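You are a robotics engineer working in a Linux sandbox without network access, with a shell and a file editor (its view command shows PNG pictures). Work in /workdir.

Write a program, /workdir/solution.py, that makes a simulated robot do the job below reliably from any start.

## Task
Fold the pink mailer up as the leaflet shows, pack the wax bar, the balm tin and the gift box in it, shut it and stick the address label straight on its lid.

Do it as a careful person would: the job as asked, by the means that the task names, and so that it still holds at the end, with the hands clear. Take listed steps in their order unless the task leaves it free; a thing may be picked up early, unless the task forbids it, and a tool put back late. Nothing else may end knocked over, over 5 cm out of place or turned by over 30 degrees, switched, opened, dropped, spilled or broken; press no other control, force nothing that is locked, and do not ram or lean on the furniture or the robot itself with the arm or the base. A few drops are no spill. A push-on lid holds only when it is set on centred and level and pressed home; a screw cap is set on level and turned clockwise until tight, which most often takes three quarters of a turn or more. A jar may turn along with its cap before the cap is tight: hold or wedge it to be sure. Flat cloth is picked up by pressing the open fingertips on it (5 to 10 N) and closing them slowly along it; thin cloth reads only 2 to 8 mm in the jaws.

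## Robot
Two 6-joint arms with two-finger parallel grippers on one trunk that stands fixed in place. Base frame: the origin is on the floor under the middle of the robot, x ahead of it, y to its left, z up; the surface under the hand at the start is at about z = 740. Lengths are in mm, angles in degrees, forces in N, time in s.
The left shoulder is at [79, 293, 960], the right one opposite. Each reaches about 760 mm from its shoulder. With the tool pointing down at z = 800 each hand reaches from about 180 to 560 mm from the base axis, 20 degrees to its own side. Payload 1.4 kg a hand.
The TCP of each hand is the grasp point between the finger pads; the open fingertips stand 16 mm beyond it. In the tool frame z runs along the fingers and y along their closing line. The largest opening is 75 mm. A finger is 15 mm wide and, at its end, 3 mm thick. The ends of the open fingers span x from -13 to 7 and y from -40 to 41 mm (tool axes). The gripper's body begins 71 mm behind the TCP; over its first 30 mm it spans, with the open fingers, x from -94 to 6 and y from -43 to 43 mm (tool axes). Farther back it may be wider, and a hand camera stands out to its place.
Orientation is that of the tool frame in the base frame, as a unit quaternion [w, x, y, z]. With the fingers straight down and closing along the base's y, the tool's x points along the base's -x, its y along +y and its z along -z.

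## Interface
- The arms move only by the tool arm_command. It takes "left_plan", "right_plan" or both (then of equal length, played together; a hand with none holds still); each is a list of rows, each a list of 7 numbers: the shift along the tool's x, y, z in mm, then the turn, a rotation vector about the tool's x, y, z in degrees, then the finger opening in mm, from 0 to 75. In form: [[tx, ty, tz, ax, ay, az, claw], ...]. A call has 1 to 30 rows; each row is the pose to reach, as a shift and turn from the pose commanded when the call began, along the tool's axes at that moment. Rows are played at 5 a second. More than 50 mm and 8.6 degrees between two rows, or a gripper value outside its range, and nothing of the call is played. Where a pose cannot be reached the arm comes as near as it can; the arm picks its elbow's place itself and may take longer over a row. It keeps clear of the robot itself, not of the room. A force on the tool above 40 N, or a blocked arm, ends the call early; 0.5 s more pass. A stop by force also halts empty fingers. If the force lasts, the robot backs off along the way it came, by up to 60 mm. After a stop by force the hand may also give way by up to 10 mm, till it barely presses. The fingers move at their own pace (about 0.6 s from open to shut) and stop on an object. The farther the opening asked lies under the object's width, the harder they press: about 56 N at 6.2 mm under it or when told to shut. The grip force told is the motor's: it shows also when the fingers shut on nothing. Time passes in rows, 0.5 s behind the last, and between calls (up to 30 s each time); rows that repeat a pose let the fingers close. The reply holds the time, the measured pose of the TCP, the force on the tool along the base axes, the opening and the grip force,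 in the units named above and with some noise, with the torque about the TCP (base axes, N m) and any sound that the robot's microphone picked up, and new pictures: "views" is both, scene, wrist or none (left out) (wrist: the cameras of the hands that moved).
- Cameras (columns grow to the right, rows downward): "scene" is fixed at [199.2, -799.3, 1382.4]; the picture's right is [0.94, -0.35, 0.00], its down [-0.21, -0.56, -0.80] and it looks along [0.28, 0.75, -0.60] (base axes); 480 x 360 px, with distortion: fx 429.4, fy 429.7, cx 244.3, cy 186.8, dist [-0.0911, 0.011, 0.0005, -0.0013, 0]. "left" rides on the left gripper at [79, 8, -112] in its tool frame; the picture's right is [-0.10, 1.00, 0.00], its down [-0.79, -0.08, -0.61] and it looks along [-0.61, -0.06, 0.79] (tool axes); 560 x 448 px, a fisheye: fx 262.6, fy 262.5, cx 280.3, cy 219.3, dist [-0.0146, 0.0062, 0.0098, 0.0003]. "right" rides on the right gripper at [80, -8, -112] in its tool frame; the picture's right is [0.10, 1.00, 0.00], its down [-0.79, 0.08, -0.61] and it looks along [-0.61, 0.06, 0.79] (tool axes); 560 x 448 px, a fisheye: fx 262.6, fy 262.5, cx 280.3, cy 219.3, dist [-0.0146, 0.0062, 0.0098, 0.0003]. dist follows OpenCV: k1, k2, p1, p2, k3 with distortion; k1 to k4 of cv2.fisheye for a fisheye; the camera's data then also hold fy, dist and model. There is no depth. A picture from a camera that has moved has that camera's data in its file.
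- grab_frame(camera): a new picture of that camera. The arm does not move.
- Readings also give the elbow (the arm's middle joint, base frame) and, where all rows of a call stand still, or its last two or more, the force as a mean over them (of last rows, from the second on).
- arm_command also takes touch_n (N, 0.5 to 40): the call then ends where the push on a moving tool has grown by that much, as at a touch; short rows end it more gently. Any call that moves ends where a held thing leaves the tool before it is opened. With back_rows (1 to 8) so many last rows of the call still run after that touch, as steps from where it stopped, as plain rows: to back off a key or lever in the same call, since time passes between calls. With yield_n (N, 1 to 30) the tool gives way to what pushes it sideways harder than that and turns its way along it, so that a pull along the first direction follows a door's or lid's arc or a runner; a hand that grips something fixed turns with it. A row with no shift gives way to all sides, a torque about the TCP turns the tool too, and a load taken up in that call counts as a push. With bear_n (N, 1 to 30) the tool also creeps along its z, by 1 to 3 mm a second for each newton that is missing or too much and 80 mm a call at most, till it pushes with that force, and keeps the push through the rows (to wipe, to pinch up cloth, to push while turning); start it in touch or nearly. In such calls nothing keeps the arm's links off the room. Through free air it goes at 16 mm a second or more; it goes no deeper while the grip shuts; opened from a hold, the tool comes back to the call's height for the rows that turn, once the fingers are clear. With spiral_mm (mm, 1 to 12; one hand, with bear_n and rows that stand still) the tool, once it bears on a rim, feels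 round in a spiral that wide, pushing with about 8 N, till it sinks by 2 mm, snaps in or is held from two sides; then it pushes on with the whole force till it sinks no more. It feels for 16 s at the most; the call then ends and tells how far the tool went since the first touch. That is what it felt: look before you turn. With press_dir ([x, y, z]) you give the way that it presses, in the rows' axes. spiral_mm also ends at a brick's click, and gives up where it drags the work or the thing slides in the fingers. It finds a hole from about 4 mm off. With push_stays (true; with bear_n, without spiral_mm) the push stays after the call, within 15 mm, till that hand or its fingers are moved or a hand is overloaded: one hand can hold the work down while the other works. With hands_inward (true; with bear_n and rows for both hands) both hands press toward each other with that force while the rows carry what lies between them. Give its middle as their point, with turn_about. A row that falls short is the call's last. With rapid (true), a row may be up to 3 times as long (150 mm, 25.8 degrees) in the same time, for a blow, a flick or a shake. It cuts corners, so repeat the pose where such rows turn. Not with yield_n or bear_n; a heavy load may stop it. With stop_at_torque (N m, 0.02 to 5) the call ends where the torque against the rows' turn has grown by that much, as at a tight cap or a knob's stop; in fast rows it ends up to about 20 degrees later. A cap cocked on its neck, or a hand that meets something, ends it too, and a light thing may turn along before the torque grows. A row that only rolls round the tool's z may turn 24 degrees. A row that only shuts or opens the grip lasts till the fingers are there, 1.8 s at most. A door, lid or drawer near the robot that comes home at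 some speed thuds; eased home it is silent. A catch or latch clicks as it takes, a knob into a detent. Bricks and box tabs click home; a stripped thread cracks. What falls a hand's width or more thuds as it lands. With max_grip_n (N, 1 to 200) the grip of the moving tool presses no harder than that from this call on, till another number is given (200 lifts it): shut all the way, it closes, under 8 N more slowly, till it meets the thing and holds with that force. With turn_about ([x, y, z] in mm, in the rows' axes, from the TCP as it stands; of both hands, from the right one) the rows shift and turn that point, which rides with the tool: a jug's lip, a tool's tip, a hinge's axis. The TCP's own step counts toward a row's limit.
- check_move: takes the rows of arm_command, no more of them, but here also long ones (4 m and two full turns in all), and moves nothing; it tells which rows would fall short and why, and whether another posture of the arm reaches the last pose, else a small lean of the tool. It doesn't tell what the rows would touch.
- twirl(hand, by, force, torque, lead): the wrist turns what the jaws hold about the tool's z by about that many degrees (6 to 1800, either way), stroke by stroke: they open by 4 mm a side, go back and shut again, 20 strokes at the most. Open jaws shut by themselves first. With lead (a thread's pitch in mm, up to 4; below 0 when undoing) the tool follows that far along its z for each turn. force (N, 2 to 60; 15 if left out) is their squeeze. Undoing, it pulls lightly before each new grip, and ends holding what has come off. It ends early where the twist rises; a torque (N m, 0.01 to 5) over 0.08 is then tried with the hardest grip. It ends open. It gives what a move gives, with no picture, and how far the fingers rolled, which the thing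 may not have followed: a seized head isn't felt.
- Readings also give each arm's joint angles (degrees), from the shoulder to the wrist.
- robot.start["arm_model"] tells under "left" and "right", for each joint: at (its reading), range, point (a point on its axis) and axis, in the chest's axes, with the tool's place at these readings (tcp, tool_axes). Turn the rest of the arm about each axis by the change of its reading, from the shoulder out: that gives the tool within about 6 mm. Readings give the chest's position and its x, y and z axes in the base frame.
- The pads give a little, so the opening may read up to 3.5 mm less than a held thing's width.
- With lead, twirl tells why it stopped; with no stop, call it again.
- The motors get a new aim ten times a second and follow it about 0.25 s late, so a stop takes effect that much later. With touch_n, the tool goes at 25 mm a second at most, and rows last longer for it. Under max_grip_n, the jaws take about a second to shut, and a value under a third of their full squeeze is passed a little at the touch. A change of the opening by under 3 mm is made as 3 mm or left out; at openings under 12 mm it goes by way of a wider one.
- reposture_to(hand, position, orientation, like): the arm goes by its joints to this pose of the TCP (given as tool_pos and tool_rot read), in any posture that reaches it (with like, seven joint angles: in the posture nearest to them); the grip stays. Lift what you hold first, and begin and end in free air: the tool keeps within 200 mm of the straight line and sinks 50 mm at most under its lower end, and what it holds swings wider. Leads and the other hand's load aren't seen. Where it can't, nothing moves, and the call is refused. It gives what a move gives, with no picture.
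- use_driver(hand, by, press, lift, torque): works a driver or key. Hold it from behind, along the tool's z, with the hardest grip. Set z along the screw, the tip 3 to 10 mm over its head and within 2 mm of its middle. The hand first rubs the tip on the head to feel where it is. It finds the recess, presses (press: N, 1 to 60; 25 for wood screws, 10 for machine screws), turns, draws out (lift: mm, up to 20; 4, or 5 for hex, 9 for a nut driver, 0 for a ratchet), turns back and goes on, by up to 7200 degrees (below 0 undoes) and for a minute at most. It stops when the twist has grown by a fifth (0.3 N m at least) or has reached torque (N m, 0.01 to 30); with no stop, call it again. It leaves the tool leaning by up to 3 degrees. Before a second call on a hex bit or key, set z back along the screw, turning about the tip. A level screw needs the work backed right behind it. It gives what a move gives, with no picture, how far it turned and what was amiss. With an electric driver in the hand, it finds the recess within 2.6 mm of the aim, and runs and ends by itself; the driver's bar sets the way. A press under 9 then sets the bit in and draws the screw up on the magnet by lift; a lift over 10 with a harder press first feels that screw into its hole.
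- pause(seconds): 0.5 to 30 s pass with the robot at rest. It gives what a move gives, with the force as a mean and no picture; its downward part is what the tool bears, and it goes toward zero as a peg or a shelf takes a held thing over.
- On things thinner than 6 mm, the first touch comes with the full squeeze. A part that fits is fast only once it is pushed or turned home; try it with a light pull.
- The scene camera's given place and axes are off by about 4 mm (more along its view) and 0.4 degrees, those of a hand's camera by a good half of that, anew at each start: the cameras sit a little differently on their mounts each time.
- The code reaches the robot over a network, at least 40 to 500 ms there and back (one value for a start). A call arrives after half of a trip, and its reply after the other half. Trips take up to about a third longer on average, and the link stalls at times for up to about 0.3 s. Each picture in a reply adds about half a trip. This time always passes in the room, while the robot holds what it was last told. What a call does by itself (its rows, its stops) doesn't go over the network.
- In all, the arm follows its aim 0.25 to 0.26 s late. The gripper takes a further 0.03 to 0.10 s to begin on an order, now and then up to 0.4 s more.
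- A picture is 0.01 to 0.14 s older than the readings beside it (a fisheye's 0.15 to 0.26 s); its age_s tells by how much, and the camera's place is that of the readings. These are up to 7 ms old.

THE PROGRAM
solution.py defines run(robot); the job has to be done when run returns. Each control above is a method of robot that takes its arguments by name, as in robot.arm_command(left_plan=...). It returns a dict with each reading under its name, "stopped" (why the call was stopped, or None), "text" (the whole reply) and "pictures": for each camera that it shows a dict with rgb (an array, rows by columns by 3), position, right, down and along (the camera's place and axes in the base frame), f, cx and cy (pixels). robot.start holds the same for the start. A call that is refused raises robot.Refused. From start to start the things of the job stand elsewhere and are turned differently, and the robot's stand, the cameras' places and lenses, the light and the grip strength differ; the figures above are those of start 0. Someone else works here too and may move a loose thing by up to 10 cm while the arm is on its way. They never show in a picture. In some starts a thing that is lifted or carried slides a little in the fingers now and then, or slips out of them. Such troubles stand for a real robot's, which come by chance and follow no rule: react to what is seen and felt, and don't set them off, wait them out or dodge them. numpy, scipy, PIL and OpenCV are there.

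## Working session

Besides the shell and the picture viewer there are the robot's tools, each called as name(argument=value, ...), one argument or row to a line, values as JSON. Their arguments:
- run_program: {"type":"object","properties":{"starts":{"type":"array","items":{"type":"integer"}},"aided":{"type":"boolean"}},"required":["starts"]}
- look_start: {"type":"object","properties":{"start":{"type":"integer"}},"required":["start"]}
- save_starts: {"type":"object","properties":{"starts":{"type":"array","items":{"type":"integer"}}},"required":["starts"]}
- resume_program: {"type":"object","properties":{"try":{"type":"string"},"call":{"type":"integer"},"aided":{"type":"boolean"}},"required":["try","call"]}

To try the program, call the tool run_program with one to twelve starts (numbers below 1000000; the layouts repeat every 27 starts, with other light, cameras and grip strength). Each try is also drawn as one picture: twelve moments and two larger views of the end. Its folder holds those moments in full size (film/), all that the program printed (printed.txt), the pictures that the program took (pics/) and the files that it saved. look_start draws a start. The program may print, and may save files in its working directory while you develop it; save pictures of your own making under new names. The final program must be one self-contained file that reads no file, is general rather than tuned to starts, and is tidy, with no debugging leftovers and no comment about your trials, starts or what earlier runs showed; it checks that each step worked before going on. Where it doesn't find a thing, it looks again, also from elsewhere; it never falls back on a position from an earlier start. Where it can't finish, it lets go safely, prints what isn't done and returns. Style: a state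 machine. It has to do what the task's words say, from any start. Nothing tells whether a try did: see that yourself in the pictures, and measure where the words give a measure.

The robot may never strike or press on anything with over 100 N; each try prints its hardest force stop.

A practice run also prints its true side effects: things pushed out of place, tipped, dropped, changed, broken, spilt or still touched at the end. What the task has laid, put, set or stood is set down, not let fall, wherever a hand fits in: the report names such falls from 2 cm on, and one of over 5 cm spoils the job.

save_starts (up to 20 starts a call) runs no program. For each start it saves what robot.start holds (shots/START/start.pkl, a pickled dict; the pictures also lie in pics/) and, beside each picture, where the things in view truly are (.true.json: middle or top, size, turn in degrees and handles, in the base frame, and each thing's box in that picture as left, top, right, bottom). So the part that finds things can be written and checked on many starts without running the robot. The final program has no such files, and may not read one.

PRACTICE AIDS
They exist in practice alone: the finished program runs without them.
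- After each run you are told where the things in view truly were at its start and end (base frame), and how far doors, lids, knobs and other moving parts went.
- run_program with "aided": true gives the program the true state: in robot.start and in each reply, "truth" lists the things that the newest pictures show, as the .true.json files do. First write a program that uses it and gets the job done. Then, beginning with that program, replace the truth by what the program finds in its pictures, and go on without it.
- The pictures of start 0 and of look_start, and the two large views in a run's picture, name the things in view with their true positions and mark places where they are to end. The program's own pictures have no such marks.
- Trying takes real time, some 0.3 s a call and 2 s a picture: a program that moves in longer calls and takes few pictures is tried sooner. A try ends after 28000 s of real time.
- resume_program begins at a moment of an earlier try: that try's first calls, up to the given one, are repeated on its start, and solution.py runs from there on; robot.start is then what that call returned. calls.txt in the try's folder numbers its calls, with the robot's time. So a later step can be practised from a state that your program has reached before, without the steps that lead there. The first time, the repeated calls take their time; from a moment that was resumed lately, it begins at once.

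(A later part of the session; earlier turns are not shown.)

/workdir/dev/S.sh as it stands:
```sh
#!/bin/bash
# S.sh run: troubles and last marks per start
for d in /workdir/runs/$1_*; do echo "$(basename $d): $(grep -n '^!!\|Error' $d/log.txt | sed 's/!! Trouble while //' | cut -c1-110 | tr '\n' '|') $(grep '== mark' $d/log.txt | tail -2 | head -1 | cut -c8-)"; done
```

run_program(
  starts=[286,300,303,306,307,309,310,312,315,317,320,323],
  aided=true,
)

```text
start 286: the program ran to its end; ended at 1319 s after 554 calls; force stops 1, the hardest at 43 N; side effects: none; picture: runs/138_start286/film.png
truly, at the start (base frame, mm): pink mailer middle [462.0, -56.0, 741.0], turned -70.0 degrees; wax bar middle [532.0, 314.0, 753.0], turned -95.0 degrees; pink mailer inside top [466.0, -55.0, 743.0], turned -70.0 degrees; balm tin middle [444.0, 316.0, 753.0], turned -84.0 degrees; gift box middle [620.0, 311.0, 753.0], turned -88.0 degrees; address label middle [535.0, -400.0, 815.0], turned -69.0 degrees; pink mailer front wall middle [379.0, -87.0, 741.0], turned to 0.0 degrees (shut 90.0, open 0.0); pink mailer left inner wall middle [393.0, 128.0, 741.0], turned to 0.0 degrees (shut 90.0, open 0.0); pink mailer left wall top middle [406.0, 95.0, 741.0], turned to 0.0 degrees (shut 90.0, open 0.0); pink mailer left front ear middle [340.0, 21.0, 741.0], turned to -0.0 degrees (shut 90.0, open 0.0); pink mailer left outer wall middle [418.0, 62.0, 741.0], turned to -0.0 degrees (shut 90.0, open 0.0); pink mailer right front ear middle [421.0, -195.0, 741.0], turned to -0.0 degrees (shut 90.0, open 0.0); pink mailer right outer wall middle [506.0, -174.0, 741.0], turned to -0.0 degrees (shut 90.0, open 0.0); pink mailer left back ear middle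 [504.0, 82.0, 741.0], turned to 0.0 degrees (shut 90.0, open 0.0); pink mailer right wall top middle [519.0, -208.0, 741.0], turned to 0.0 degrees (shut 90.0, open 0.0); pink mailer back wall middle [546.0, -25.0, 741.0], turned to -0.0 degrees (shut 90.0, open 0.0)
truly, at the end (base frame, mm): address label middle [428.0, -28.0, 806.0], turned -74.0 degrees; pink mailer left wall top middle [396.0, 79.0, 807.0], turned to 89.0 degrees (shut 90.0, open 0.0); pink mailer right wall top middle [443.0, -95.0, 807.0], turned to 89.6 degrees (shut 90.0, open 0.0); pink mailer left lid wing middle [399.0, 72.0, 780.0], turned to 89.1 degrees (shut 90.0, open 0.0); pink mailer left outer wall middle [395.0, 83.0, 774.0], turned to 89.6 degrees (shut 90.0, open 0.0); pink mailer right lid wing middle [442.0, -87.0, 780.0], turned to 89.1 degrees (shut 90.0, open 0.0); pink mailer right outer wall middle [443.0, -98.0, 774.0], turned to 89.6 degrees (shut 90.0, open 0.0); pink mailer left inner wall middle [397.0, 76.0, 775.0], turned to 90.4 degrees (shut 90.0, open 0.0); pink mailer right inner wall middle [442.0, -91.0, 775.0], turned to 89.8 degrees (shut 90.0, open 0.0); pink mailer lid middle [420.0, -8.0, 804.0], turned to 91.4 degrees (shut 90.0, open 0.0); pink mailer front wall middle [364.0, -23.0, 774.0], turned to 89.3 degrees (shut 90.0, open 0.0); label feeder middle [570.0, -387.0, 777.0], turned -69.0 degrees; order tray middle [532.0, 314.0, 744.0], turned -92.0 degrees
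truly, parts that move: pink mailer front wall turns from 90 (shut) to 0 (open) degrees: 0 at the start, 0 to 146.1 on the way, 89.3 at the end; pink mailer left inner wall turns from 90 (shut) to 0 (open) degrees: 0 at the start, 0 to 109.3 on the way, 90.4 at the end; pink mailer left wall top turns from 90 (shut) to 0 (open) degrees: 0 at the start, 0 to 98.4 on the way, 89 at the end; pink mailer left front ear turns from 90 (shut) to 0 (open) degrees: -0 at the start, -26.3 to 146.2 on the way, 89.5 at the end; pink mailer left outer wall turns from 90 (shut) to 0 (open) degrees: -0 at the start, -0 to 95 on the way, 89.6 at the end; pink mailer right front ear turns from 90 (shut) to 0 (open) degrees: -0 at the start, -26.3 to 141 on the way, 89.5 at the end; pink mailer right outer wall turns from 90 (shut) to 0 (open) degrees: -0 at the start, -0 to 95.8 on the way, 89.6 at the end; pink mailer left back ear turns from 90 (shut) to 0 (open) degrees: 0 at the start, 0 to 142.6 on the way, 89.5 at the end

start 300: the program ran to its end; ended at 1330 s after 588 calls; force stops 1, the hardest at 40 N; side effects: none; picture: runs/138_start300/film.png
truly, at the start (base frame, mm): pink mailer middle [412.0, -94.0, 741.0], turned -110.0 degrees; wax bar middle [451.0, 249.0, 753.0], turned -87.0 degrees; pink mailer inside top [416.0, -95.0, 743.0], turned -110.0 degrees; balm tin middle [363.0, 240.0, 753.0], turned -76.0 degrees; gift box middle [538.0, 258.0, 753.0], turned -80.0 degrees; address label middle [419.0, -426.0, 815.0], turned -83.0 degrees; pink mailer right front ear middle [290.0, -172.0, 741.0], turned to -0.0 degrees (shut 90.0, open 0.0); pink mailer front wall middle [328.0, -64.0, 741.0], turned to 0.0 degrees (shut 90.0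, open 0.0); pink mailer right outer wall middle [369.0, -212.0, 741.0], turned to -0.0 degrees (shut 90.0, open 0.0); pink mailer right wall top middle [357.0, -246.0, 741.0], turned to 0.0 degrees (shut 90.0, open 0.0); pink mailer right inner wall middle [345.0, -279.0, 741.0], turned to 0.0 degrees (shut 90.0, open 0.0); pink mailer right back ear middle [455.0, -232.0, 741.0], turned to 0.0 degrees (shut 90.0, open 0.0); pink mailer left front ear middle [368.0, 44.0, 741.0], turned to -0.0 degrees (shut 90.0, open 0.0); pink mailer back wall middle [496.0, -124.0, 741.0], turned to -0.0 degrees (shut 90.0, open 0.0); pink mailer left outer wall middle [454.0, 25.0, 741.0], turned to -0.0 degrees (shut 90.0, open 0.0); pink mailer left wall top middle [467.0, 59.0, 741.0], turned to 0.0 degrees (shut 90.0, open 0.0)
truly, at the end (base frame, mm): address label middle [426.0, -25.0, 806.0], turned -75.0 degrees; pink mailer right wall top middle [443.0, -90.0, 806.0], turned to 90.9 degrees (shut 90.0, open 0.0); pink mailer left wall top middle [397.0, 84.0, 806.0], turned to 91.0 degrees (shut 90.0, open 0.0); pink mailer right lid wing middle [443.0, -82.0, 780.0], turned to 89.1 degrees (shut 90.0, open 0.0); pink mailer right outer wall middle [444.0, -93.0, 774.0], turned to 89.6 degrees (shut 90.0, open 0.0); pink mailer left lid wing middle [401.0, 77.0, 780.0], turned to 89.1 degrees (shut 90.0, open 0.0); pink mailer left outer wall middle [397.0, 87.0, 774.0], turned to 89.6 degrees (shut 90.0, open 0.0); pink mailer right inner wall middle [442.0, -87.0, 774.0], turned to 88.5 degrees (shut 90.0, open 0.0); pink mailer left inner wall middle [398.0, 81.0, 774.0], turned to 88.3 degrees (shut 90.0, open 0.0); pink mailer lid middle [421.0, -3.0, 804.0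], turned to 91.4 degrees (shut 90.0, open 0.0); pink mailer front wall middle [365.0, -18.0, 774.0], turned to 89.4 degrees (shut 90.0, open 0.0); order tray middle [451.0, 249.0, 744.0], turned -84.0 degrees; label feeder middle [457.0, -422.0, 777.0], turned -83.0 degrees; mailer leaflet middle [836.0, -114.0, 873.0], turned -86.0 degrees
truly, parts that move: pink mailer right front ear turns from 90 (shut) to 0 (open) degrees: -0 at the start, -27.6 to 142 on the way, 89.5 at the end; pink mailer front wall turns from 90 (shut) to 0 (open) degrees: 0 at the start, 0 to 146.5 on the way, 89.4 at the end; pink mailer right outer wall turns from 90 (shut) to 0 (open) degrees: -0 at the start, -0.1 to 95.3 on the way, 89.6 at the end; pink mailer right wall top turns from 90 (shut) to 0 (open) degrees: 0 at the start, 0 to 97.9 on the way, 90.9 at the end; pink mailer right inner wall turns from 90 (shut) to 0 (open) degrees: 0 at the start, 0 to 108.3 on the way, 88.5 at the end; pink mailer right back ear turns from 90 (shut) to 0 (open) degrees: 0 at the start, 0 to 143.1 on the way, 89.5 at the end; pink mailer left front ear turns from 90 (shut) to 0 (open) degrees: -0 at the start, -27.6 to 150.9 on the way, 89.5 at the end; pink mailer back wall turns from 90 (shut) to 0 (open) degrees: -0 at the start, -0.1 to 91.2 on the way, 91 at the end

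start 303: the program ran to its end; ended at 1356 s after 565 calls; force stops 0; side effects: none; picture: runs/138_start303/film.png
truly, at the start (base frame, mm): pink mailer middle [373.0, -148.0, 741.0], turned -65.0 degrees; wax bar middle [467.0, 194.0, 753.0], turned -86.0 degrees; pink mailer inside top [377.0, -147.0, 743.0], turned -65.0 degrees; balm tin middle [379.0, 183.0, 753.0], turned -75.0 degrees; gift box middle [554.0, 205.0, 753.0], turned -79.0 degrees; address label middle [425.0, -460.0, 815.0], turned -108.0 degrees; pink mailer front wall middle [293.0, -186.0, 741.0], turned to 0.0 degrees (shut 90.0, open 0.0); pink mailer right front ear middle [342.0, -290.0, 741.0], turned to -0.0 degrees (shut 90.0, open 0.0); pink mailer right outer wall middle [426.0, -263.0, 741.0], turned to -0.0 degrees (shut 90.0, open 0.0); pink mailer right wall top middle [441.0, -295.0, 741.0], turned to 0.0 degrees (shut 90.0, open 0.0); pink mailer back wall middle [454.0, -111.0, 741.0], turned to -0.0 degrees (shut 90.0, open 0.0); pink mailer left front ear middle [245.0, -81.0, 741.0], turned to -0.0 degrees (shut 90.0, open 0.0); pink mailer right back ear middle [501.0, -216.0, 741.0], turned to 0.0 degrees (shut 90.0, open 0.0); pink mailer left outer wall middle [320.0, -34.0, 741.0], turned to -0.0 degrees (shut 90.0, open 0.0); pink mailer right inner wall middle [456.0, -327.0, 741.0], turned to 0.0 degrees (shut 90.0, open 0.0); pink mailer left wall top middle [305.0, -1.0, 741.0], turned to 0.0 degrees (shut 90.0, open 0.0)
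truly, at the end (base frame, mm): address label middle [410.0, -46.0, 806.0], turned -88.0 degrees; pink mailer left wall top middle [401.0, 70.0, 807.0], turned to 87.1 degrees (shut 90.0, open 0.0); pink mailer right wall top middle [409.0, -111.0, 807.0], turned to 89.3 degrees (shut 90.0, open 0.0); pink mailer left lid wing middle [402.0, 62.0, 780.0], turned to 89.1 degrees (shut 90.0, open 0.0); pink mailer left outer wall middle [401.0, 73.0, 774.0], turned to 89.6 degrees (shut 90.0, open 0.0); pink mailer left inner wall middle [401.0, 66.0, 775.0], turned to 92.3 degrees (shut 90.0, open 0.0); pink mailer right lid wing middle [410.0, -103.0, 780.0], turned to 89.1 degrees (shut 90.0, open 0.0); pink mailer right outer wall middle [409.0, -114.0, 774.0], turned to 89.6 degrees (shut 90.0, open 0.0); pink mailer right inner wall middle [409.0, -107.0, 775.0], turned to 90.1 degrees (shut 90.0, open 0.0); pink mailer lid middle [405.0, -21.0, 804.0], turned to 91.3 degrees (shut 90.0, open 0.0); order tray middle [467.0, 194.0, 744.0], turned -83.0 degrees; pink mailer front wall middle [348.0, -23.0, 774.0], turned to 89.3 degrees (shut 90.0, open 0.0); label feeder middle [462.0, -471.0, 777.0], turned -108.0 degrees
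truly, parts that move: pink mailer front wall turns from 90 (shut) to 0 (open) degrees: 0 at the start, 0 to 139.1 on the way, 89.3 at the end; pink mailer right front ear turns from 90 (shut) to 0 (open) degrees: -0 at the start, -8.5 to 139.1 on the way, 89.5 at the end; pink mailer right outer wall turns from 90 (shut) to 0 (open) degrees: -0 at the start, -0 to 95 on the way, 89.6 at the end; pink mailer right wall top turns from 90 (shut) to 0 (open) degrees: 0 at the start, 0 to 98.3 on the way, 89.3 at the end; pink mailer back wall turns from 90 (shut) to 0 (open) degrees: -0 at the start, -0.1 to 91.2 on the way, 91.1 at the end; pink mailer left front ear turns from 90 (shut) to 0 (open) degrees: -0 at the start, -8.5 to 148.3 on the way, 89.5 at the end; pink mailer right back ear turns from 90 (shut) to 0 (open) degrees: 0 at the start, 0 to 142 on the way, 89.5 at the end; pink mailer left outer wall turns from 90 (shut) to 0 (open) degrees: -0 at the start, -0.1 to 95.2 on the way, 89.6 at the end

start 306: the program ran to its end; ended at 1389 s after 594 calls; force stops 0; side effects: none; picture: runs/138_start306/film.png
truly, at the start (base frame, mm): pink mailer middle [339.0, 42.0, 741.0], turned -107.0 degrees; wax bar middle [400.0, 388.0, 753.0], turned -87.0 degrees; pink mailer inside top [342.0, 41.0, 743.0], turned -107.0 degrees; balm tin middle [313.0, 378.0, 753.0], turned -76.0 degrees; gift box middle [488.0, 397.0, 753.0], turned -80.0 degrees; address label middle [394.0, -275.0, 815.0], turned -64.0 degrees; pink mailer left front ear middle [288.0, 178.0, 741.0], turned to -0.0 degrees (shut 90.0, open 0.0); pink mailer left inner wall middle [395.0, 231.0, 741.0], turned to 0.0 degrees (shut 90.0, open 0.0); pink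 mailer left wall top middle [385.0, 197.0, 741.0], turned to 0.0 degrees (shut 90.0, open 0.0); label feeder middle [428.0, -259.0, 777.0], turned -64.0 degrees; pink mailer left outer wall middle [375.0, 163.0, 741.0], turned to -0.0 degrees (shut 90.0, open 0.0); order tray middle [400.0, 388.0, 744.0], turned -84.0 degrees; pink mailer front wall middle [254.0, 68.0, 741.0], turned to 0.0 degrees (shut 90.0, open 0.0); pink mailer left back ear middle [455.0, 127.0, 741.0], turned to 0.0 degrees (shut 90.0, open 0.0); pink mailer right inner wall middle [282.0, -147.0, 741.0], turned to 0.0 degrees (shut 90.0, open 0.0); orange t-shirt middle [561.0, -469.0, 770.0], its own corners (two of the hem, then the upper outer ends) [[573.0, -501.0, 749.0], [579.0, -475.0, 741.0], [648.0, -411.0, 741.0], [462.0, -496.0, 742.0]], the middle of its top edge [545.0, -426.0, 742.0], 22% lying open
truly, at the end (base frame, mm): address label middle [427.0, 22.0, 806.0], turned -75.0 degrees; pink mailer left wall top middle [393.0, 130.0, 807.0], turned to 90.1 degrees (shut 90.0, open 0.0); pink mailer right wall top middle [440.0, -45.0, 807.0], turned to 89.6 degrees (shut 90.0, open 0.0); pink mailer left lid wing middle [397.0, 122.0, 780.0], turned to 89.1 degrees (shut 90.0, open 0.0); pink mailer left outer wall middle [393.0, 133.0, 774.0], turned to 89.6 degrees (shut 90.0, open 0.0); pink mailer right lid wing middle [439.0, -37.0, 780.0], turned to 89.1 degrees (shut 90.0, open 0.0); pink mailer right outer wall middle [441.0, -48.0, 774.0], turned to 89.6 degrees (shut 90.0, open 0.0); pink mailer left inner wall middle [394.0, 126.0, 775.0], turned to 89.3 degrees (shut 90.0, open 0.0); pink mailer right inner wall middle [439.0, -41.0, 775.0], turned to 89.8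 degrees (shut 90.0, open 0.0); label feeder middle [428.0, -259.0, 777.0], turned -64.0 degrees; pink mailer lid middle [417.0, 42.0, 804.0], turned to 91.3 degrees (shut 90.0, open 0.0); pink mailer front wall middle [362.0, 28.0, 774.0], turned to 89.3 degrees (shut 90.0, open 0.0); order tray middle [400.0, 388.0, 744.0], turned -84.0 degrees; mailer leaflet middle [787.0, 33.0, 873.0], turned -100.0 degrees; orange t-shirt middle [561.0, -469.0, 770.0], its own corners (two of the hem, then the upper outer ends) [[573.0, -501.0, 749.0], [579.0, -475.0, 741.0], [648.0, -411.0, 741.0], [462.0, -496.0, 742.0]], the middle of its top edge [545.0, -426.0, 742.0], 22% lying open
truly, parts that move: pink mailer left front ear turns from 90 (shut) to 0 (open) degrees: -0 at the start, -31.8 to 147.4 on the way, 89.5 at the end; pink mailer left inner wall turns from 90 (shut) to 0 (open) degrees: 0 at the start, 0 to 110.8 on the way, 89.3 at the end; pink mailer left wall top turns from 90 (shut) to 0 (open) degrees: 0 at the start, 0 to 98.1 on the way, 90.1 at the end; pink mailer left outer wall turns from 90 (shut) to 0 (open) degrees: -0 at the start, -0 to 95.5 on the way, 89.6 at the end; pink mailer front wall turns from 90 (shut) to 0 (open) degrees: 0 at the start, 0 to 148.1 on the way, 89.3 at the end; pink mailer left back ear turns from 90 (shut) to 0 (open) degrees: 0 at the start, 0 to 142.5 on the way, 89.5 at the end; pink mailer right inner wall turns from 90 (shut) to 0 (open) degrees: 0 at the start, 0 to 107.1 on the way, 89.8 at the end; pink mailer back wall turns from 90 (shut) to 0 (open) degrees: -0 at the start, -0 to 91.2 on the way, 91.1 at the end

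start 307: the program ran to its end; ended at 1457 s after 641 calls; force stops 1, the hardest at 40 N; side effects: none; picture: runs/138_start307/film.png
truly, at the start (base frame, mm): pink mailer middle [384.0, -99.0, 741.0], turned -93.0 degrees; wax bar middle [452.0, 234.0, 753.0], turned -87.0 degrees; pink mailer inside top [388.0, -99.0, 743.0], turned -93.0 degrees; balm tin middle [364.0, 225.0, 753.0], turned -76.0 degrees; gift box middle [539.0, 242.0, 753.0], turned -80.0 degrees; address label middle [437.0, -414.0, 815.0], turned -97.0 degrees; pink mailer front wall middle [296.0, -94.0, 741.0], turned to 0.0 degrees (shut 90.0, open 0.0); pink mailer right front ear middle [291.0, -209.0, 741.0], turned to -0.0 degrees (shut 90.0, open 0.0); pink mailer left front ear middle [303.0, 21.0, 741.0], turned to -0.0 degrees (shut 90.0, open 0.0); pink mailer right outer wall middle [377.0, -225.0, 741.0], turned to -0.0 degrees (shut 90.0, open 0.0); pink mailer left outer wall middle [391.0, 27.0, 741.0], turned to -0.0 degrees (shut 90.0, open 0.0); pink mailer back wall middle [473.0, -104.0, 741.0], turned to -0.0 degrees (shut 90.0, open 0.0); pink mailer right wall top middle [376.0, -261.0, 741.0], turned to 0.0 degrees (shut 90.0, open 0.0); pink mailer left wall top middle [393.0, 63.0, 741.0], turned to 0.0 degrees (shut 90.0, open 0.0); pink mailer right back ear middle [466.0, -218.0, 741.0], turned to 0.0 degrees (shut 90.0, open 0.0); pink mailer left back ear middle [478.0, 11.0, 741.0], turned to 0.0 degrees (shut 90.0, open 0.0)
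truly, at the end (base frame, mm): address label middle [431.0, -39.0, 806.0], turned -89.0 degrees; pink mailer left wall top middle [426.0, 75.0, 807.0], turned to 89.6 degrees (shut 90.0, open 0.0); pink mailer right wall top middle [431.0, -106.0, 807.0], turned to 90.4 degrees (shut 90.0, open 0.0); pink mailer left lid wing middle [427.0, 67.0, 780.0], turned to 89.1 degrees (shut 90.0, open 0.0); pink mailer left outer wall middle [426.0, 78.0, 774.0], turned to 89.6 degrees (shut 90.0, open 0.0); pink mailer right outer wall middle [431.0, -109.0, 774.0], turned to 89.6 degrees (shut 90.0, open 0.0); pink mailer right lid wing middle [432.0, -98.0, 780.0], turned to 89.1 degrees (shut 90.0, open 0.0); pink mailer left inner wall middle [426.0, 71.0, 775.0], turned to 89.8 degrees (shut 90.0, open 0.0); pink mailer right inner wall middle [431.0, -102.0, 774.0], turned to 89.0 degrees (shut 90.0, open 0.0); pink mailer lid middle [429.0, -16.0, 804.0], turned to 91.3 degrees (shut 90.0, open 0.0); order tray middle [452.0, 234.0, 744.0], turned -84.0 degrees; pink mailer front wall middle [371.0, -17.0, 774.0], turned to 89.3 degrees (shut 90.0, open 0.0); label feeder middle [475.0, -418.0, 777.0], turned -97.0 degrees; mailer leaflet middle [833.0, -107.0, 873.0], turned -80.0 degrees
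truly, parts that move: pink mailer front wall turns from 90 (shut) to 0 (open) degrees: 0 at the start, 0 to 150.7 on the way, 89.3 at the end; pink mailer right front ear turns from 90 (shut) to 0 (open) degrees: -0 at the start, -42.5 to 145.6 on the way, 89.5 at the end; pink mailer left front ear turns from 90 (shut) to 0 (open) degrees: -0 at the start, -42.5 to 153.7 on the way, 89.5 at the end; pink mailer right outer wall turns from 90 (shut) to 0 (open) degrees: -0 at the start, -0 to 94.9 on the way, 89.6 at the end; pink mailer left outer wall turns from 90 (shut) to 0 (open) degrees: -0 at the start, -0 to 94.9 on the way, 89.6 at the end; pink mailer back wall turns from 90 (shut) to 0 (open) degrees: -0 at the start, -0.1 to 91.2 on the way, 91.1 at the end; pink mailer right wall top turns from 90 (shut) to 0 (open) degrees: 0 at the start, 0 to 98.6 on the way, 90.4 at the end; pink mailer left wall top turns from 90 (shut) to 0 (open) degrees: 0 at the start, 0 to 98.3 on the way, 89.6 at the end

start 309: the program ran to its end; ended at 1207 s after 512 calls; force stops 0; side effects: none; picture: runs/138_start309/film.png
truly, at the start (base frame, mm): pink mailer middle [387.0, -116.0, 741.0], turned -66.0 degrees; wax bar middle [465.0, 270.0, 753.0], turned -109.0 degrees; pink mailer inside top [390.0, -114.0, 743.0], turned -66.0 degrees; balm tin middle [381.0, 294.0, 753.0], turned -98.0 degrees; gift box middle [550.0, 246.0, 753.0], turned -102.0 degrees; address label middle [467.0, -447.0, 815.0], turned -81.0 degrees; pink mailer front wall middle [306.0, -153.0, 741.0], turned to 0.0 degrees (shut 90.0, open 0.0); pink mailer left front ear middle [260.0, -47.0, 741.0], turned to -0.0 degrees (shut 90.0, open 0.0); pink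 mailer left outer wall middle [335.0, -1.0, 741.0], turned to -0.0 degrees (shut 90.0, open 0.0); pink mailer left wall top middle [320.0, 31.0, 741.0], turned to 0.0 degrees (shut 90.0, open 0.0); pink mailer back wall middle [468.0, -79.0, 741.0], turned to -0.0 degrees (shut 90.0, open 0.0); pink mailer right front ear middle [354.0, -257.0, 741.0], turned to -0.0 degrees (shut 90.0, open 0.0); pink mailer left back ear middle [419.0, 25.0, 741.0], turned to 0.0 degrees (shut 90.0, open 0.0); pink mailer left inner wall middle [306.0, 64.0, 741.0], turned to 0.0 degrees (shut 90.0, open 0.0); pink mailer right outer wall middle [439.0, -231.0, 741.0], turned to -0.0 degrees (shut 90.0, open 0.0); pink mailer right wall top middle [454.0, -263.0, 741.0], turned to 0.0 degrees (shut 90.0, open 0.0)
truly, at the end (base frame, mm): address label middle [431.0, -87.0, 806.0], turned -85.0 degrees; pink mailer left wall top middle [416.0, 25.0, 806.0], turned to 90.5 degrees (shut 90.0, open 0.0); pink mailer right wall top middle [432.0, -154.0, 806.0], turned to 91.7 degrees (shut 90.0, open 0.0); pink mailer left lid wing middle [418.0, 18.0, 780.0], turned to 89.1 degrees (shut 90.0, open 0.0); pink mailer left outer wall middle [416.0, 29.0, 774.0], turned to 89.6 degrees (shut 90.0, open 0.0); pink mailer right lid wing middle [433.0, -146.0, 780.0], turned to 89.1 degrees (shut 90.0, open 0.0); pink mailer right outer wall middle [433.0, -158.0, 774.0], turned to 89.6 degrees (shut 90.0, open 0.0); pink mailer left inner wall middle [416.0, 22.0, 774.0], turned to 88.9 degrees (shut 90.0, open 0.0); pink mailer right inner wall middle [432.0, -151.0, 774.0], turned to 87.7 degrees (shut 90.0, open 0.0); pink mailer lid middle [425.0, -64.0, 804.0], turned to 91.3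 degrees (shut 90.0, open 0.0); pink mailer front wall middle [368.0, -70.0, 774.0], turned to 89.3 degrees (shut 90.0, open 0.0); order tray middle [465.0, 270.0, 744.0], turned -106.0 degrees; label feeder middle [504.0, -441.0, 777.0], turned -80.0 degrees; mailer leaflet middle [806.0, -115.0, 873.0], turned -86.0 degrees
truly, parts that move: pink mailer front wall turns from 90 (shut) to 0 (open) degrees: 0 at the start, 0 to 147.5 on the way, 89.3 at the end; pink mailer left front ear turns from 90 (shut) to 0 (open) degrees: -0 at the start, -29.2 to 149.9 on the way, 89.5 at the end; pink mailer left outer wall turns from 90 (shut) to 0 (open) degrees: -0 at the start, -0 to 95.7 on the way, 89.6 at the end; pink mailer left wall top turns from 90 (shut) to 0 (open) degrees: 0 at the start, 0 to 99.3 on the way, 90.5 at the end; pink mailer back wall turns from 90 (shut) to 0 (open) degrees: -0 at the start, -0 to 91.2 on the way, 91.1 at the end; pink mailer right front ear turns from 90 (shut) to 0 (open) degrees: -0 at the start, -29.2 to 143.7 on the way, 89.5 at the end; pink mailer left back ear turns from 90 (shut) to 0 (open) degrees: 0 at the start, 0 to 143.2 on the way, 89.5 at the end; pink mailer left inner wall turns from 90 (shut) to 0 (open) degrees: 0 at the start, 0 to 108.3 on the way, 88.9 at the end

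start 310: the program ran to its end; ended at 1314 s after 565 calls; force stops 0; side effects: none; picture: runs/138_start310/film.png
truly, at the start (base frame, mm): pink mailer middle [380.0, -39.0, 741.0], turned -100.0 degrees; wax bar middle [434.0, 320.0, 753.0], turned -90.0 degrees; pink mailer inside top [384.0, -39.0, 743.0], turned -100.0 degrees; balm tin middle [346.0, 315.0, 753.0], turned -79.0 degrees; gift box middle [522.0, 325.0, 753.0], turned -83.0 degrees; address label middle [439.0, -390.0, 815.0], turned -100.0 degrees; pink mailer right front ear middle [273.0, -136.0, 741.0], turned to -0.0 degrees (shut 90.0, open 0.0); pink mailer right outer wall middle [358.0, -163.0, 741.0], turned to -0.0 degrees (shut 90.0, open 0.0); pink mailer front wall middle [293.0, -23.0, 741.0], turned to 0.0 degrees (shut 90.0, open 0.0); pink mailer right wall top middle [351.0, -198.0, 741.0], turned to 0.0 degrees (shut 90.0, open 0.0); pink mailer right inner wall middle [345.0, -233.0, 741.0], turned to 0.0 degrees (shut 90.0, open 0.0); pink mailer right back ear middle [446.0, -168.0, 741.0], turned to 0.0 degrees (shut 90.0, open 0.0); pink mailer back wall middle [468.0, -55.0, 741.0], turned to -0.0 degrees (shut 90.0, open 0.0); pink mailer left inner wall middle [415.0, 155.0, 741.0], turned to 0.0 degrees (shut 90.0, open 0.0); pink mailer left front ear middle [315.0, 90.0, 741.0], turned to -0.0 degrees (shut 90.0, open 0.0); order tray middle [434.0, 320.0, 744.0], turned -87.0 degrees
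truly, at the end (base frame, mm): address label middle [407.0, -34.0, 806.0], turned -96.0 degrees; pink mailer left wall top middle [416.0, 82.0, 807.0], turned to 88.6 degrees (shut 90.0, open 0.0); pink mailer right wall top middle [399.0, -97.0, 806.0], turned to 90.5 degrees (shut 90.0, open 0.0); pink mailer left lid wing middle [417.0, 74.0, 780.0], turned to 89.1 degrees (shut 90.0, open 0.0); pink mailer left outer wall middle [416.0, 86.0, 774.0], turned to 89.6 degrees (shut 90.0, open 0.0); pink mailer right outer wall middle [399.0, -101.0, 774.0], turned to 89.6 degrees (shut 90.0, open 0.0); pink mailer right lid wing middle [401.0, -90.0, 780.0], turned to 89.1 degrees (shut 90.0, open 0.0); pink mailer left inner wall middle [416.0, 79.0, 775.0], turned to 90.7 degrees (shut 90.0, open 0.0); pink mailer right inner wall middle [400.0, -93.0, 774.0], turned to 88.8 degrees (shut 90.0, open 0.0); pink mailer lid middle [408.0, -7.0, 804.0], turned to 91.3 degrees (shut 90.0, open 0.0); pink mailer front wall middle [351.0, -2.0, 774.0], turned to 89.3 degrees (shut 90.0, open 0.0); order tray middle [434.0, 320.0, 744.0], turned -87.0 degrees; label feeder middle [476.0, -396.0, 777.0], turned -100.0 degrees
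truly, parts that move: pink mailer right front ear turns from 90 (shut) to 0 (open) degrees: -0 at the start, -29.6 to 140.8 on the way, 89.5 at the end; pink mailer right outer wall turns from 90 (shut) to 0 (open) degrees: -0 at the start, -0 to 95.3 on the way, 89.6 at the end; pink mailer front wall turns from 90 (shut) to 0 (open) degrees: 0 at the start, 0 to 147.6 on the way, 89.3 at the end; pink mailer right wall top turns from 90 (shut) to 0 (open) degrees: 0 at the start, 0 to 99.1 on the way, 90.5 at the end; pink mailer right inner wall turns from 90 (shut) to 0 (open) degrees: 0 at the start, 0 to 110.5 on the way, 88.8 at the end; pink mailer right back ear turns from 90 (shut) to 0 (open) degrees: 0 at the start, 0 to 143.2 on the way, 89.5 at the end; pink mailer back wall turns from 90 (shut) to 0 (open) degrees: -0 at the start, -0 to 91.2 on the way, 91.1 at the end; pink mailer left inner wall turns from 90 (shut) to 0 (open) degrees: 0 at the start, 0 to 104.4 on the way, 90.7 at the end

start 312: the program ran to its end; ended at 1350 s after 568 calls; force stops 0; side effects: none; picture: runs/138_start312/film.png
truly, at the start (base frame, mm): pink mailer middle [399.0, -10.0, 741.0], turned -103.0 degrees; wax bar middle [441.0, 357.0, 753.0], turned -76.0 degrees; pink mailer inside top [403.0, -10.0, 743.0], turned -103.0 degrees; balm tin middle [357.0, 331.0, 753.0], turned -65.0 degrees; gift box middle [525.0, 384.0, 753.0], turned -69.0 degrees; address label middle [439.0, -307.0, 815.0], turned -110.0 degrees; label feeder middle [475.0, -320.0, 777.0], turned -110.0 degrees; pink mailer left front ear middle [339.0, 122.0, 741.0], turned to -0.0 degrees (shut 90.0, open 0.0); pink mailer left inner wall middle [443.0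, 183.0, 741.0], turned to 0.0 degrees (shut 90.0, open 0.0); pink mailer right inner wall middle [356.0, -202.0, 741.0], turned to 0.0 degrees (shut 90.0, open 0.0); pink mailer left wall top middle [435.0, 148.0, 741.0], turned to 0.0 degrees (shut 90.0, open 0.0); pink mailer left outer wall middle [427.0, 113.0, 741.0], turned to -0.0 degrees (shut 90.0, open 0.0); order tray middle [441.0, 357.0, 744.0], turned -73.0 degrees; pink mailer right wall top middle [363.0, -167.0, 741.0], turned to 0.0 degrees (shut 90.0, open 0.0); pink mailer front wall middle [313.0, 10.0, 741.0], turned to 0.0 degrees (shut 90.0, open 0.0); pink mailer right outer wall middle [371.0, -132.0, 741.0], turned to -0.0 degrees (shut 90.0, open 0.0)
truly, at the end (base frame, mm): address label middle [420.0, -32.0, 806.0], turned -92.0 degrees; pink mailer right wall top middle [417.0, -101.0, 807.0], turned to 89.7 degrees (shut 90.0, open 0.0); pink mailer left wall top middle [421.0, 79.0, 807.0], turned to 89.6 degrees (shut 90.0, open 0.0); pink mailer right lid wing middle [418.0, -93.0, 780.0], turned to 89.1 degrees (shut 90.0, open 0.0); pink mailer left lid wing middle [422.0, 71.0, 780.0], turned to 89.1 degrees (shut 90.0, open 0.0); pink mailer left outer wall middle [421.0, 82.0, 774.0], turned to 89.6 degrees (shut 90.0, open 0.0); pink mailer right outer wall middle [417.0, -105.0, 774.0], turned to 89.6 degrees (shut 90.0, open 0.0); pink mailer right inner wall middle [417.0, -97.0, 775.0], turned to 89.7 degrees (shut 90.0, open 0.0); pink mailer left inner wall middle [421.0, 75.0, 775.0], turned to 89.8 degrees (shut 90.0, open 0.0); pink mailer lid middle [419.0, -11.0, 804.0], turned to 91.4 degrees (shut 90.0, open 0.0); pink mailer front wall middle [362.0, -10.0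, 774.0], turned to 89.3 degrees (shut 90.0, open 0.0); label feeder middle [475.0, -320.0, 777.0], turned -110.0 degrees; order tray middle [441.0, 357.0, 744.0], turned -73.0 degrees; orange t-shirt middle [611.0, -519.0, 770.0], its own corners (two of the hem, then the upper outer ends) [[623.0, -551.0, 749.0], [629.0, -525.0, 741.0], [698.0, -461.0, 741.0], [512.0, -546.0, 742.0]], the middle of its top edge [595.0, -476.0, 742.0], 22% lying open
truly, parts that move: pink mailer left front ear turns from 90 (shut) to 0 (open) degrees: -0 at the start, -27.9 to 150.2 on the way, 89.5 at the end; pink mailer left inner wall turns from 90 (shut) to 0 (open) degrees: 0 at the start, 0 to 110.5 on the way, 89.8 at the end; pink mailer right inner wall turns from 90 (shut) to 0 (open) degrees: 0 at the start, 0 to 110.1 on the way, 89.7 at the end; pink mailer left wall top turns from 90 (shut) to 0 (open) degrees: 0 at the start, 0 to 98.6 on the way, 89.6 at the end; pink mailer left outer wall turns from 90 (shut) to 0 (open) degrees: -0 at the start, -0 to 95.8 on the way, 89.6 at the end; pink mailer right wall top turns from 90 (shut) to 0 (open) degrees: 0 at the start, 0 to 98.1 on the way, 89.7 at the end; pink mailer front wall turns from 90 (shut) to 0 (open) degrees: 0 at the start, 0 to 147.1 on the way, 89.3 at the end; pink mailer right outer wall turns from 90 (shut) to 0 (open) degrees: -0 at the start, -0 to 94.8 on the way, 89.6 at the end

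start 315: the program ran to its end; ended at 1415 s after 582 calls; force stops 1, the hardest at 41 N; side effects: none; picture: runs/138_start315/film.png
truly, at the start (base frame, mm): pink mailer middle [429.0, -98.0, 741.0], turned -78.0 degrees; wax bar middle [509.0, 248.0, 753.0], turned -83.0 degrees; pink mailer inside top [433.0, -97.0, 743.0], turned -78.0 degrees; balm tin middle [422.0, 233.0, 753.0], turned -72.0 degrees; gift box middle [596.0, 262.0, 753.0], turned -76.0 degrees; address label middle [503.0, -424.0, 815.0], turned -117.0 degrees; pink mailer front wall middle [342.0, -117.0, 741.0], turned to 0.0 degrees (shut 90.0, open 0.0); pink mailer right front ear middle [367.0, -229.0, 741.0], turned to -0.0 degrees (shut 90.0, open 0.0); pink mailer left front ear middle [319.0, -4.0, 741.0], turned to -0.0 degrees (shut 90.0, open 0.0); pink mailer right outer wall middle [455.0, -221.0, 741.0], turned to -0.0 degrees (shut 90.0, open 0.0); pink mailer right wall top middle [463.0, -256.0, 741.0], turned to 0.0 degrees (shut 90.0, open 0.0); pink mailer left outer wall middle [402.0, 25.0, 741.0], turned to -0.0 degrees (shut 90.0, open 0.0); pink mailer right inner wall middle [470.0, -291.0, 741.0], turned to 0.0 degrees (shut 90.0, open 0.0); pink mailer back wall middle [516.0, -79.0, 741.0], turned to -0.0 degrees (shut 90.0, open 0.0); pink mailer left wall top middle [395.0, 60.0, 741.0], turned to 0.0 degrees (shut 90.0, open 0.0); pink mailer right back ear middle [539.0, -192.0, 741.0], turned to 0.0 degrees (shut 90.0, open 0.0)
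truly, at the end (base frame, mm): address label middle [430.0, -32.0, 806.0], turned -91.0 degrees; pink mailer left wall top middle [425.0, 82.0, 807.0], turned to 89.9 degrees (shut 90.0, open 0.0); pink mailer right wall top middle [424.0, -99.0, 806.0], turned to 90.4 degrees (shut 90.0, open 0.0); pink mailer left lid wing middle [426.0, 74.0, 780.0], turned to 89.1 degrees (shut 90.0, open 0.0); pink mailer left outer wall middle [425.0, 85.0, 774.0], turned to 89.6 degrees (shut 90.0, open 0.0); pink mailer right outer wall middle [424.0, -102.0, 774.0], turned to 89.6 degrees (shut 90.0, open 0.0); pink mailer right lid wing middle [426.0, -91.0, 780.0], turned to 89.6 degrees (shut 90.0, open 0.0); pink mailer left inner wall middle [425.0, 78.0, 775.0], turned to 89.4 degrees (shut 90.0, open 0.0); pink mailer right inner wall middle [424.0, -95.0, 774.0], turned to 88.9 degrees (shut 90.0, open 0.0); pink mailer lid middle [425.0, -9.0, 804.0], turned to 91.5 degrees (shut 90.0, open 0.0); pink mailer front wall middle [368.0, -8.0, 774.0], turned to 89.4 degrees (shut 90.0, open 0.0); order tray middle [509.0, 248.0, 744.0], turned -80.0 degrees; label feeder middle [536.0, -442.0, 777.0], turned -117.0 degrees
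truly, parts that move: pink mailer front wall turns from 90 (shut) to 0 (open) degrees: 0 at the start, 0 to 147 on the way, 89.4 at the end; pink mailer right front ear turns from 90 (shut) to 0 (open) degrees: -0 at the start, -27.9 to 140.8 on the way, 89.5 at the end; pink mailer left front ear turns from 90 (shut) to 0 (open) degrees: -0 at the start, -27.9 to 152.1 on the way, 89.5 at the end; pink mailer right outer wall turns from 90 (shut) to 0 (open) degrees: -0 at the start, -0 to 96.3 on the way, 89.6 at the end; pink mailer right wall top turns from 90 (shut) to 0 (open) degrees: 0 at the start, 0 to 98.6 on the way, 90.4 at the end; pink mailer left outer wall turns from 90 (shut) to 0 (open) degrees: -0 at the start, -0 to 95.6 on the way, 89.6 at the end; pink mailer right inner wall turns from 90 (shut) to 0 (open) degrees: 0 at the start, -0.1 to 109.8 on the way, 88.9 at the end; pink mailer back wall turns from 90 (shut) to 0 (open) degrees: -0 at the start, -0.1 to 91.2 on the way, 90.9 at the end

start 317: the program ran to its end; ended at 1130 s after 527 calls; force stops 0; side effects: none; picture: runs/138_start317/film.png
truly, at the start (base frame, mm): pink mailer middle [387.0, 71.0, 741.0], turned -92.0 degrees; wax bar middle [432.0, 408.0, 753.0], turned -81.0 degrees; pink mailer inside top [391.0, 71.0, 743.0], turned -92.0 degrees; balm tin middle [346.0, 390.0, 753.0], turned -70.0 degrees; gift box middle [518.0, 426.0, 753.0], turned -74.0 degrees; address label middle [430.0, -255.0, 815.0], turned -113.0 degrees; label feeder middle [466.0, -270.0, 777.0], turned -113.0 degrees; pink mailer left inner wall middle [393.0, 268.0, 741.0], turned to 0.0 degrees (shut 90.0, open 0.0); pink mailer left wall top middle [392.0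, 233.0, 741.0], turned to 0.0 degrees (shut 90.0, open 0.0); order tray middle [432.0, 408.0, 744.0], turned -78.0 degrees; pink mailer left outer wall middle [391.0, 197.0, 741.0], turned to -0.0 degrees (shut 90.0, open 0.0); pink mailer left front ear middle [303.0, 189.0, 741.0], turned to -0.0 degrees (shut 90.0, open 0.0); pink mailer left back ear middle [478.0, 183.0, 741.0], turned to 0.0 degrees (shut 90.0, open 0.0); pink mailer right inner wall middle [380.0, -126.0, 741.0], turned to 0.0 degrees (shut 90.0, open 0.0); pink mailer front wall middle [298.0, 74.0, 741.0], turned to 0.0 degrees (shut 90.0, open 0.0); pink mailer right wall top middle [381.0, -91.0, 741.0], turned to 0.0 degrees (shut 90.0, open 0.0)
truly, at the end (base frame, mm): pink mailer middle [415.0, 33.0, 741.0], turned -89.0 degrees; wax bar middle [429.0, 32.0, 752.0], turned 0.0 degrees; pink mailer inside top [419.0, 33.0, 743.0], turned -89.0 degrees; balm tin middle [429.0, 175.0, 749.0], turned -106.0 degrees; gift box middle [518.0, 426.0, 753.0], turned -74.0 degrees; address label middle [430.0, -255.0, 815.0], turned -113.0 degrees; pink mailer left lid wing middle [499.0, 141.0, 854.0], turned to 0.4 degrees (shut 90.0, open 0.0); pink mailer left wall top middle [414.0, 123.0, 806.0], turned to 91.6 degrees (shut 90.0, open 0.0); pink mailer right wall top middle [417.0, -57.0, 806.0], turned to 91.1 degrees (shut 90.0, open 0.0); pink mailer right lid wing middle [503.0, -72.0, 854.0], turned to 0.0 degrees (shut 90.0, open 0.0); pink mailer lid middle [501.0, 35.0, 854.0], turned to -29.7 degrees (shut 90.0, open 0.0); pink mailer tuck flap middle [543.0, 35.0, 926.0], turned to -0.0 degrees (shut 90.0, open 0.0); pink mailer left outer wall middle [414.0, 126.0, 774.0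], turned to 89.6 degrees (shut 90.0, open 0.0); pink mailer left inner wall middle [414.0, 119.0, 774.0], turned to 87.8 degrees (shut 90.0, open 0.0); pink mailer right outer wall middle [417.0, -61.0, 774.0], turned to 89.6 degrees (shut 90.0, open 0.0); pink mailer right inner wall middle [417.0, -53.0, 774.0], turned to 88.3 degrees (shut 90.0, open 0.0)
truly, parts that move: pink mailer left inner wall turns from 90 (shut) to 0 (open) degrees: 0 at the start, 0 to 104.6 on the way, 87.8 at the end; pink mailer left wall top turns from 90 (shut) to 0 (open) degrees: 0 at the start, 0 to 98.1 on the way, 91.6 at the end; pink mailer left outer wall turns from 90 (shut) to 0 (open) degrees: -0 at the start, -0 to 94.8 on the way, 89.6 at the end; pink mailer left front ear turns from 90 (shut) to 0 (open) degrees: -0 at the start, -27.9 to 138.4 on the way, 89.5 at the end; pink mailer left back ear turns from 90 (shut) to 0 (open) degrees: 0 at the start, 0 to 143.3 on the way, 89.5 at the end; pink mailer right inner wall turns from 90 (shut) to 0 (open) degrees: 0 at the start, 0 to 110.9 on the way, 88.3 at the end; pink mailer front wall turns from 90 (shut) to 0 (open) degrees: 0 at the start, 0 to 146.9 on the way, 89.2 at the end; pink mailer right wall top turns from 90 (shut) to 0 (open) degrees: 0 at the start, 0 to 98.3 on the way, 91.1 at the end

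start 320: the program ran to its end; ended at 1422 s after 650 calls; force stops 1, the hardest at 40 N; side effects: none; picture: runs/138_start320/film.png
truly, at the start (base frame, mm): pink mailer middle [310.0, -15.0, 741.0], turned -98.0 degrees; wax bar middle [410.0, 358.0, 753.0], turned -95.0 degrees; pink mailer inside top [314.0, -16.0, 743.0], turned -98.0 degrees; balm tin middle [322.0, 361.0, 753.0], turned -84.0 degrees; gift box middle [498.0, 356.0, 753.0], turned -88.0 degrees; address label middle [398.0, -315.0, 815.0], turned -100.0 degrees; pink mailer front wall middle [222.0, -2.0, 741.0], turned to 0.0 degrees (shut 90.0, open 0.0); pink mailer right front ear middle [206.0, -116.0, 741.0], turned to -0.0 degrees (shut 90.0, open 0.0); pink mailer right outer wall middle [291.0, -140.0, 741.0], turned to -0.0 degrees (shut 90.0, open 0.0); order tray middle [410.0, 358.0, 744.0], turned -92.0 degrees; pink mailer left inner wall middle [339.0, 179.0, 741.0], turned to 0.0 degrees (shut 90.0, open 0.0); pink mailer back wall middle [398.0, -29.0, 741.0], turned to -0.0 degrees (shut 90.0, open 0.0); pink mailer right wall top middle [286.0, -176.0, 741.0], turned to 0.0 degrees (shut 90.0, open 0.0); pink mailer left wall top middle [333.0, 145.0, 741.0], turned to 0.0 degrees (shut 90.0, open 0.0); pink mailer right back ear middle [380.0, -142.0, 741.0], turned to 0.0 degrees (shut 90.0, open 0.0); pink mailer left front ear middle [240.0, 111.0, 741.0], turned to -0.0 degrees (shut 90.0, open 0.0)
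truly, at the end (base frame, mm): address label middle [417.0, -21.0, 806.0], turned -95.0 degrees; pink mailer left wall top middle [425.0, 91.0, 807.0], turned to 86.4 degrees (shut 90.0, open 0.0); pink mailer right wall top middle [410.0, -89.0, 806.0], turned to 91.1 degrees (shut 90.0, open 0.0); pink mailer left lid wing middle [426.0, 83.0, 780.0], turned to 89.4 degrees (shut 90.0, open 0.0); pink mailer left outer wall middle [425.0, 94.0, 774.0], turned to 89.6 degrees (shut 90.0, open 0.0); pink mailer right outer wall middle [410.0, -92.0, 774.0], turned to 89.6 degrees (shut 90.0, open 0.0); pink mailer right lid wing middle [412.0, -81.0, 780.0], turned to 89.1 degrees (shut 90.0, open 0.0); pink mailer left inner wall middle [425.0, 87.0, 775.0], turned to 93.0 degrees (shut 90.0, open 0.0); pink mailer right inner wall middle [410.0, -85.0, 774.0], turned to 88.2 degrees (shut 90.0, open 0.0); pink mailer lid middle [418.0, 1.0, 804.0], turned to 91.3 degrees (shut 90.0, open 0.0); pink mailer front wall middle [361.0, 6.0, 774.0], turned to 89.3 degrees (shut 90.0, open 0.0); label feeder middle [436.0, -321.0, 777.0], turned -100.0 degrees; order tray middle [410.0, 358.0, 744.0], turned -92.0 degrees; mailer leaflet middle [797.0, 21.0, 873.0], turned -94.0 degrees; orange t-shirt middle [561.0, -519.0, 770.0], its own corners (two of the hem, then the upper outer ends) [[573.0, -551.0, 749.0], [579.0, -525.0, 741.0], [648.0, -461.0, 741.0], [462.0, -546.0, 742.0]], the middle of its top edge [545.0, -476.0, 742.0], 22% lying open
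truly, parts that move: pink mailer front wall turns from 90 (shut) to 0 (open) degrees: 0 at the start, 0 to 143.3 on the way, 89.3 at the end; pink mailer right front ear turns from 90 (shut) to 0 (open) degrees: -0 at the start, -18.5 to 143 on the way, 89.5 at the end; pink mailer right outer wall turns from 90 (shut) to 0 (open) degrees: -0 at the start, -0 to 95.3 on the way, 89.6 at the end; pink mailer left inner wall turns from 90 (shut) to 0 (open) degrees: 0 at the start, 0 to 124.3 on the way, 93 at the end; pink mailer back wall turns from 90 (shut) to 0 (open) degrees: -0 at the start, -0 to 91.2 on the way, 91.1 at the end; pink mailer right wall top turns from 90 (shut) to 0 (open) degrees: 0 at the start, 0 to 98.3 on the way, 91.1 at the end; pink mailer left wall top turns from 90 (shut) to 0 (open) degrees: 0 at the start, 0 to 89.5 on the way, 86.4 at the end; pink mailer right back ear turns from 90 (shut) to 0 (open) degrees: 0 at the start, 0 to 143.9 on the way, 89.5 at the end

start 323: the program ran to its end; ended at 1268 s after 511 calls; force stops 0; side effects: none; picture: runs/138_start323/film.png
truly, at the start (base frame, mm): pink mailer middle [319.0, -86.0, 741.0], turned -78.0 degrees; wax bar middle [428.0, 274.0, 753.0], turned -109.0 degrees; pink mailer inside top [322.0, -85.0, 743.0], turned -78.0 degrees; balm tin middle [343.0, 298.0, 753.0], turned -98.0 degrees; gift box middle [512.0, 250.0, 753.0], turned -102.0 degrees; address label middle [425.0, -404.0, 815.0], turned -107.0 degrees; pink mailer left inner wall middle [278.0, 107.0, 741.0], turned to 0.0 degrees (shut 90.0, open 0.0); pink mailer left wall top middle [285.0, 72.0, 741.0], turned to 0.0 degrees (shut 90.0, open 0.0); pink mailer left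 outer wall middle [293.0, 37.0, 741.0], turned to -0.0 degrees (shut 90.0, open 0.0); pink mailer front wall middle [232.0, -104.0, 741.0], turned to 0.0 degrees (shut 90.0, open 0.0); pink mailer right outer wall middle [344.0, -209.0, 741.0], turned to -0.0 degrees (shut 90.0, open 0.0); pink mailer right front ear middle [256.0, -217.0, 741.0], turned to -0.0 degrees (shut 90.0, open 0.0); pink mailer left back ear middle [381.0, 45.0, 741.0], turned to 0.0 degrees (shut 90.0, open 0.0); pink mailer right wall top middle [352.0, -244.0, 741.0], turned to 0.0 degrees (shut 90.0, open 0.0); pink mailer back wall middle [406.0, -68.0, 741.0], turned to -0.0 degrees (shut 90.0, open 0.0); pink mailer right back ear middle [428.0, -180.0, 741.0], turned to 0.0 degrees (shut 90.0, open 0.0)
truly, at the end (base frame, mm): address label middle [426.0, -34.0, 806.0], turned -94.0 degrees; pink mailer left wall top middle [426.0, 80.0, 807.0], turned to 89.9 degrees (shut 90.0, open 0.0); pink mailer right wall top middle [421.0, -100.0, 807.0], turned to 90.2 degrees (shut 90.0, open 0.0); pink mailer left lid wing middle [427.0, 73.0, 780.0], turned to 89.1 degrees (shut 90.0, open 0.0); pink mailer left outer wall middle [426.0, 84.0, 774.0], turned to 89.6 degrees (shut 90.0, open 0.0); pink mailer left inner wall middle [426.0, 77.0, 775.0], turned to 89.4 degrees (shut 90.0, open 0.0); pink mailer right outer wall middle [421.0, -103.0, 774.0], turned to 89.6 degrees (shut 90.0, open 0.0); pink mailer right lid wing middle [422.0, -92.0, 780.0], turned to 89.1 degrees (shut 90.0, open 0.0); pink mailer right inner wall middle [421.0, -96.0, 775.0], turned to 89.2 degrees (shut 90.0, open 0.0); pink mailer lid middle [424.0, -10.0, 804.0], turned to 91.3 degrees (shut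 90.0, open 0.0); order tray middle [428.0, 274.0, 744.0], turned -106.0 degrees; pink mailer front wall middle [367.0, -8.0, 774.0], turned to 89.3 degrees (shut 90.0, open 0.0); label feeder middle [461.0, -415.0, 777.0], turned -107.0 degrees; mailer leaflet middle [775.0, -96.0, 873.0], turned -86.0 degrees
truly, parts that move: pink mailer left inner wall turns from 90 (shut) to 0 (open) degrees: 0 at the start, 0 to 107.9 on the way, 89.4 at the end; pink mailer left wall top turns from 90 (shut) to 0 (open) degrees: 0 at the start, 0 to 98.5 on the way, 89.9 at the end; pink mailer left outer wall turns from 90 (shut) to 0 (open) degrees: -0 at the start, -0 to 95.5 on the way, 89.6 at the end; pink mailer front wall turns from 90 (shut) to 0 (open) degrees: 0 at the start, 0 to 147.8 on the way, 89.3 at the end; pink mailer right outer wall turns from 90 (shut) to 0 (open) degrees: -0 at the start, -0 to 95.8 on the way, 89.6 at the end; pink mailer right front ear turns from 90 (shut) to 0 (open) degrees: -0 at the start, -30.5 to 141.5 on the way, 89.5 at the end; pink mailer left back ear turns from 90 (shut) to 0 (open) degrees: 0 at the start, 0 to 141.8 on the way, 89.5 at the end; pink mailer right wall top turns from 90 (shut) to 0 (open) degrees: 0 at the start, 0 to 98.6 on the way, 90.2 at the end
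```

```bash
cd /workdir && dev/S.sh 138
```

```text
138_start286: 129:packing: the arm was stopped: stopped in row 5 (left hand): the held thing left the tool; the commanded po|  None 554 t 1319.0
138_start300:   None 588 t 1329.6
138_start303:   None 565 t 1355.5
138_start306:   None 594 t 1388.2
138_start307: 51:folding the left ears: the left front ear stands at 42 degrees.|152:packing: the balm tin has been moved.|186:packing: the gift box does not get down to the floor.|  None 641 t 1456.7
138_start309:   None 512 t 1206.9
138_start310: 201:tucking the flap in: the right arm takes no aim.|204:tucking the flap in: the right arm takes no aim.|  None 565 t 1313.2
138_start312:   None 568 t 1349.5
138_start315: 54:folding the left ears: the finger does not bear on the left back ear.|  None 582 t 1413.8
138_start317: 82:raising the back wall: the arm was stopped: stopped in row 25 (left hand): the arm was blocked; the command|160:packing: the arm was stopped: stopped in row 9 (left hand): the held thing left the tool; the commanded po|184:packing: the arm was stopped: stopped in row 8 (left hand): the held thing left the tool; the commanded po|196:packing: the arm was stopped: stopped in row 13 (left hand): the held thing left the tool; the commanded p|197:!! Not done: packing, and the steps after it.|  None 527 t 1130.1
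138_start320: 50:folding the left ears: the arm was stopped: stopped in row 25 (right hand): the force on the tool passed it|139:rolling the left wall: the tabs do not click home.|  None 650 t 1421.8
138_start323:   None 511 t 1267.6
```

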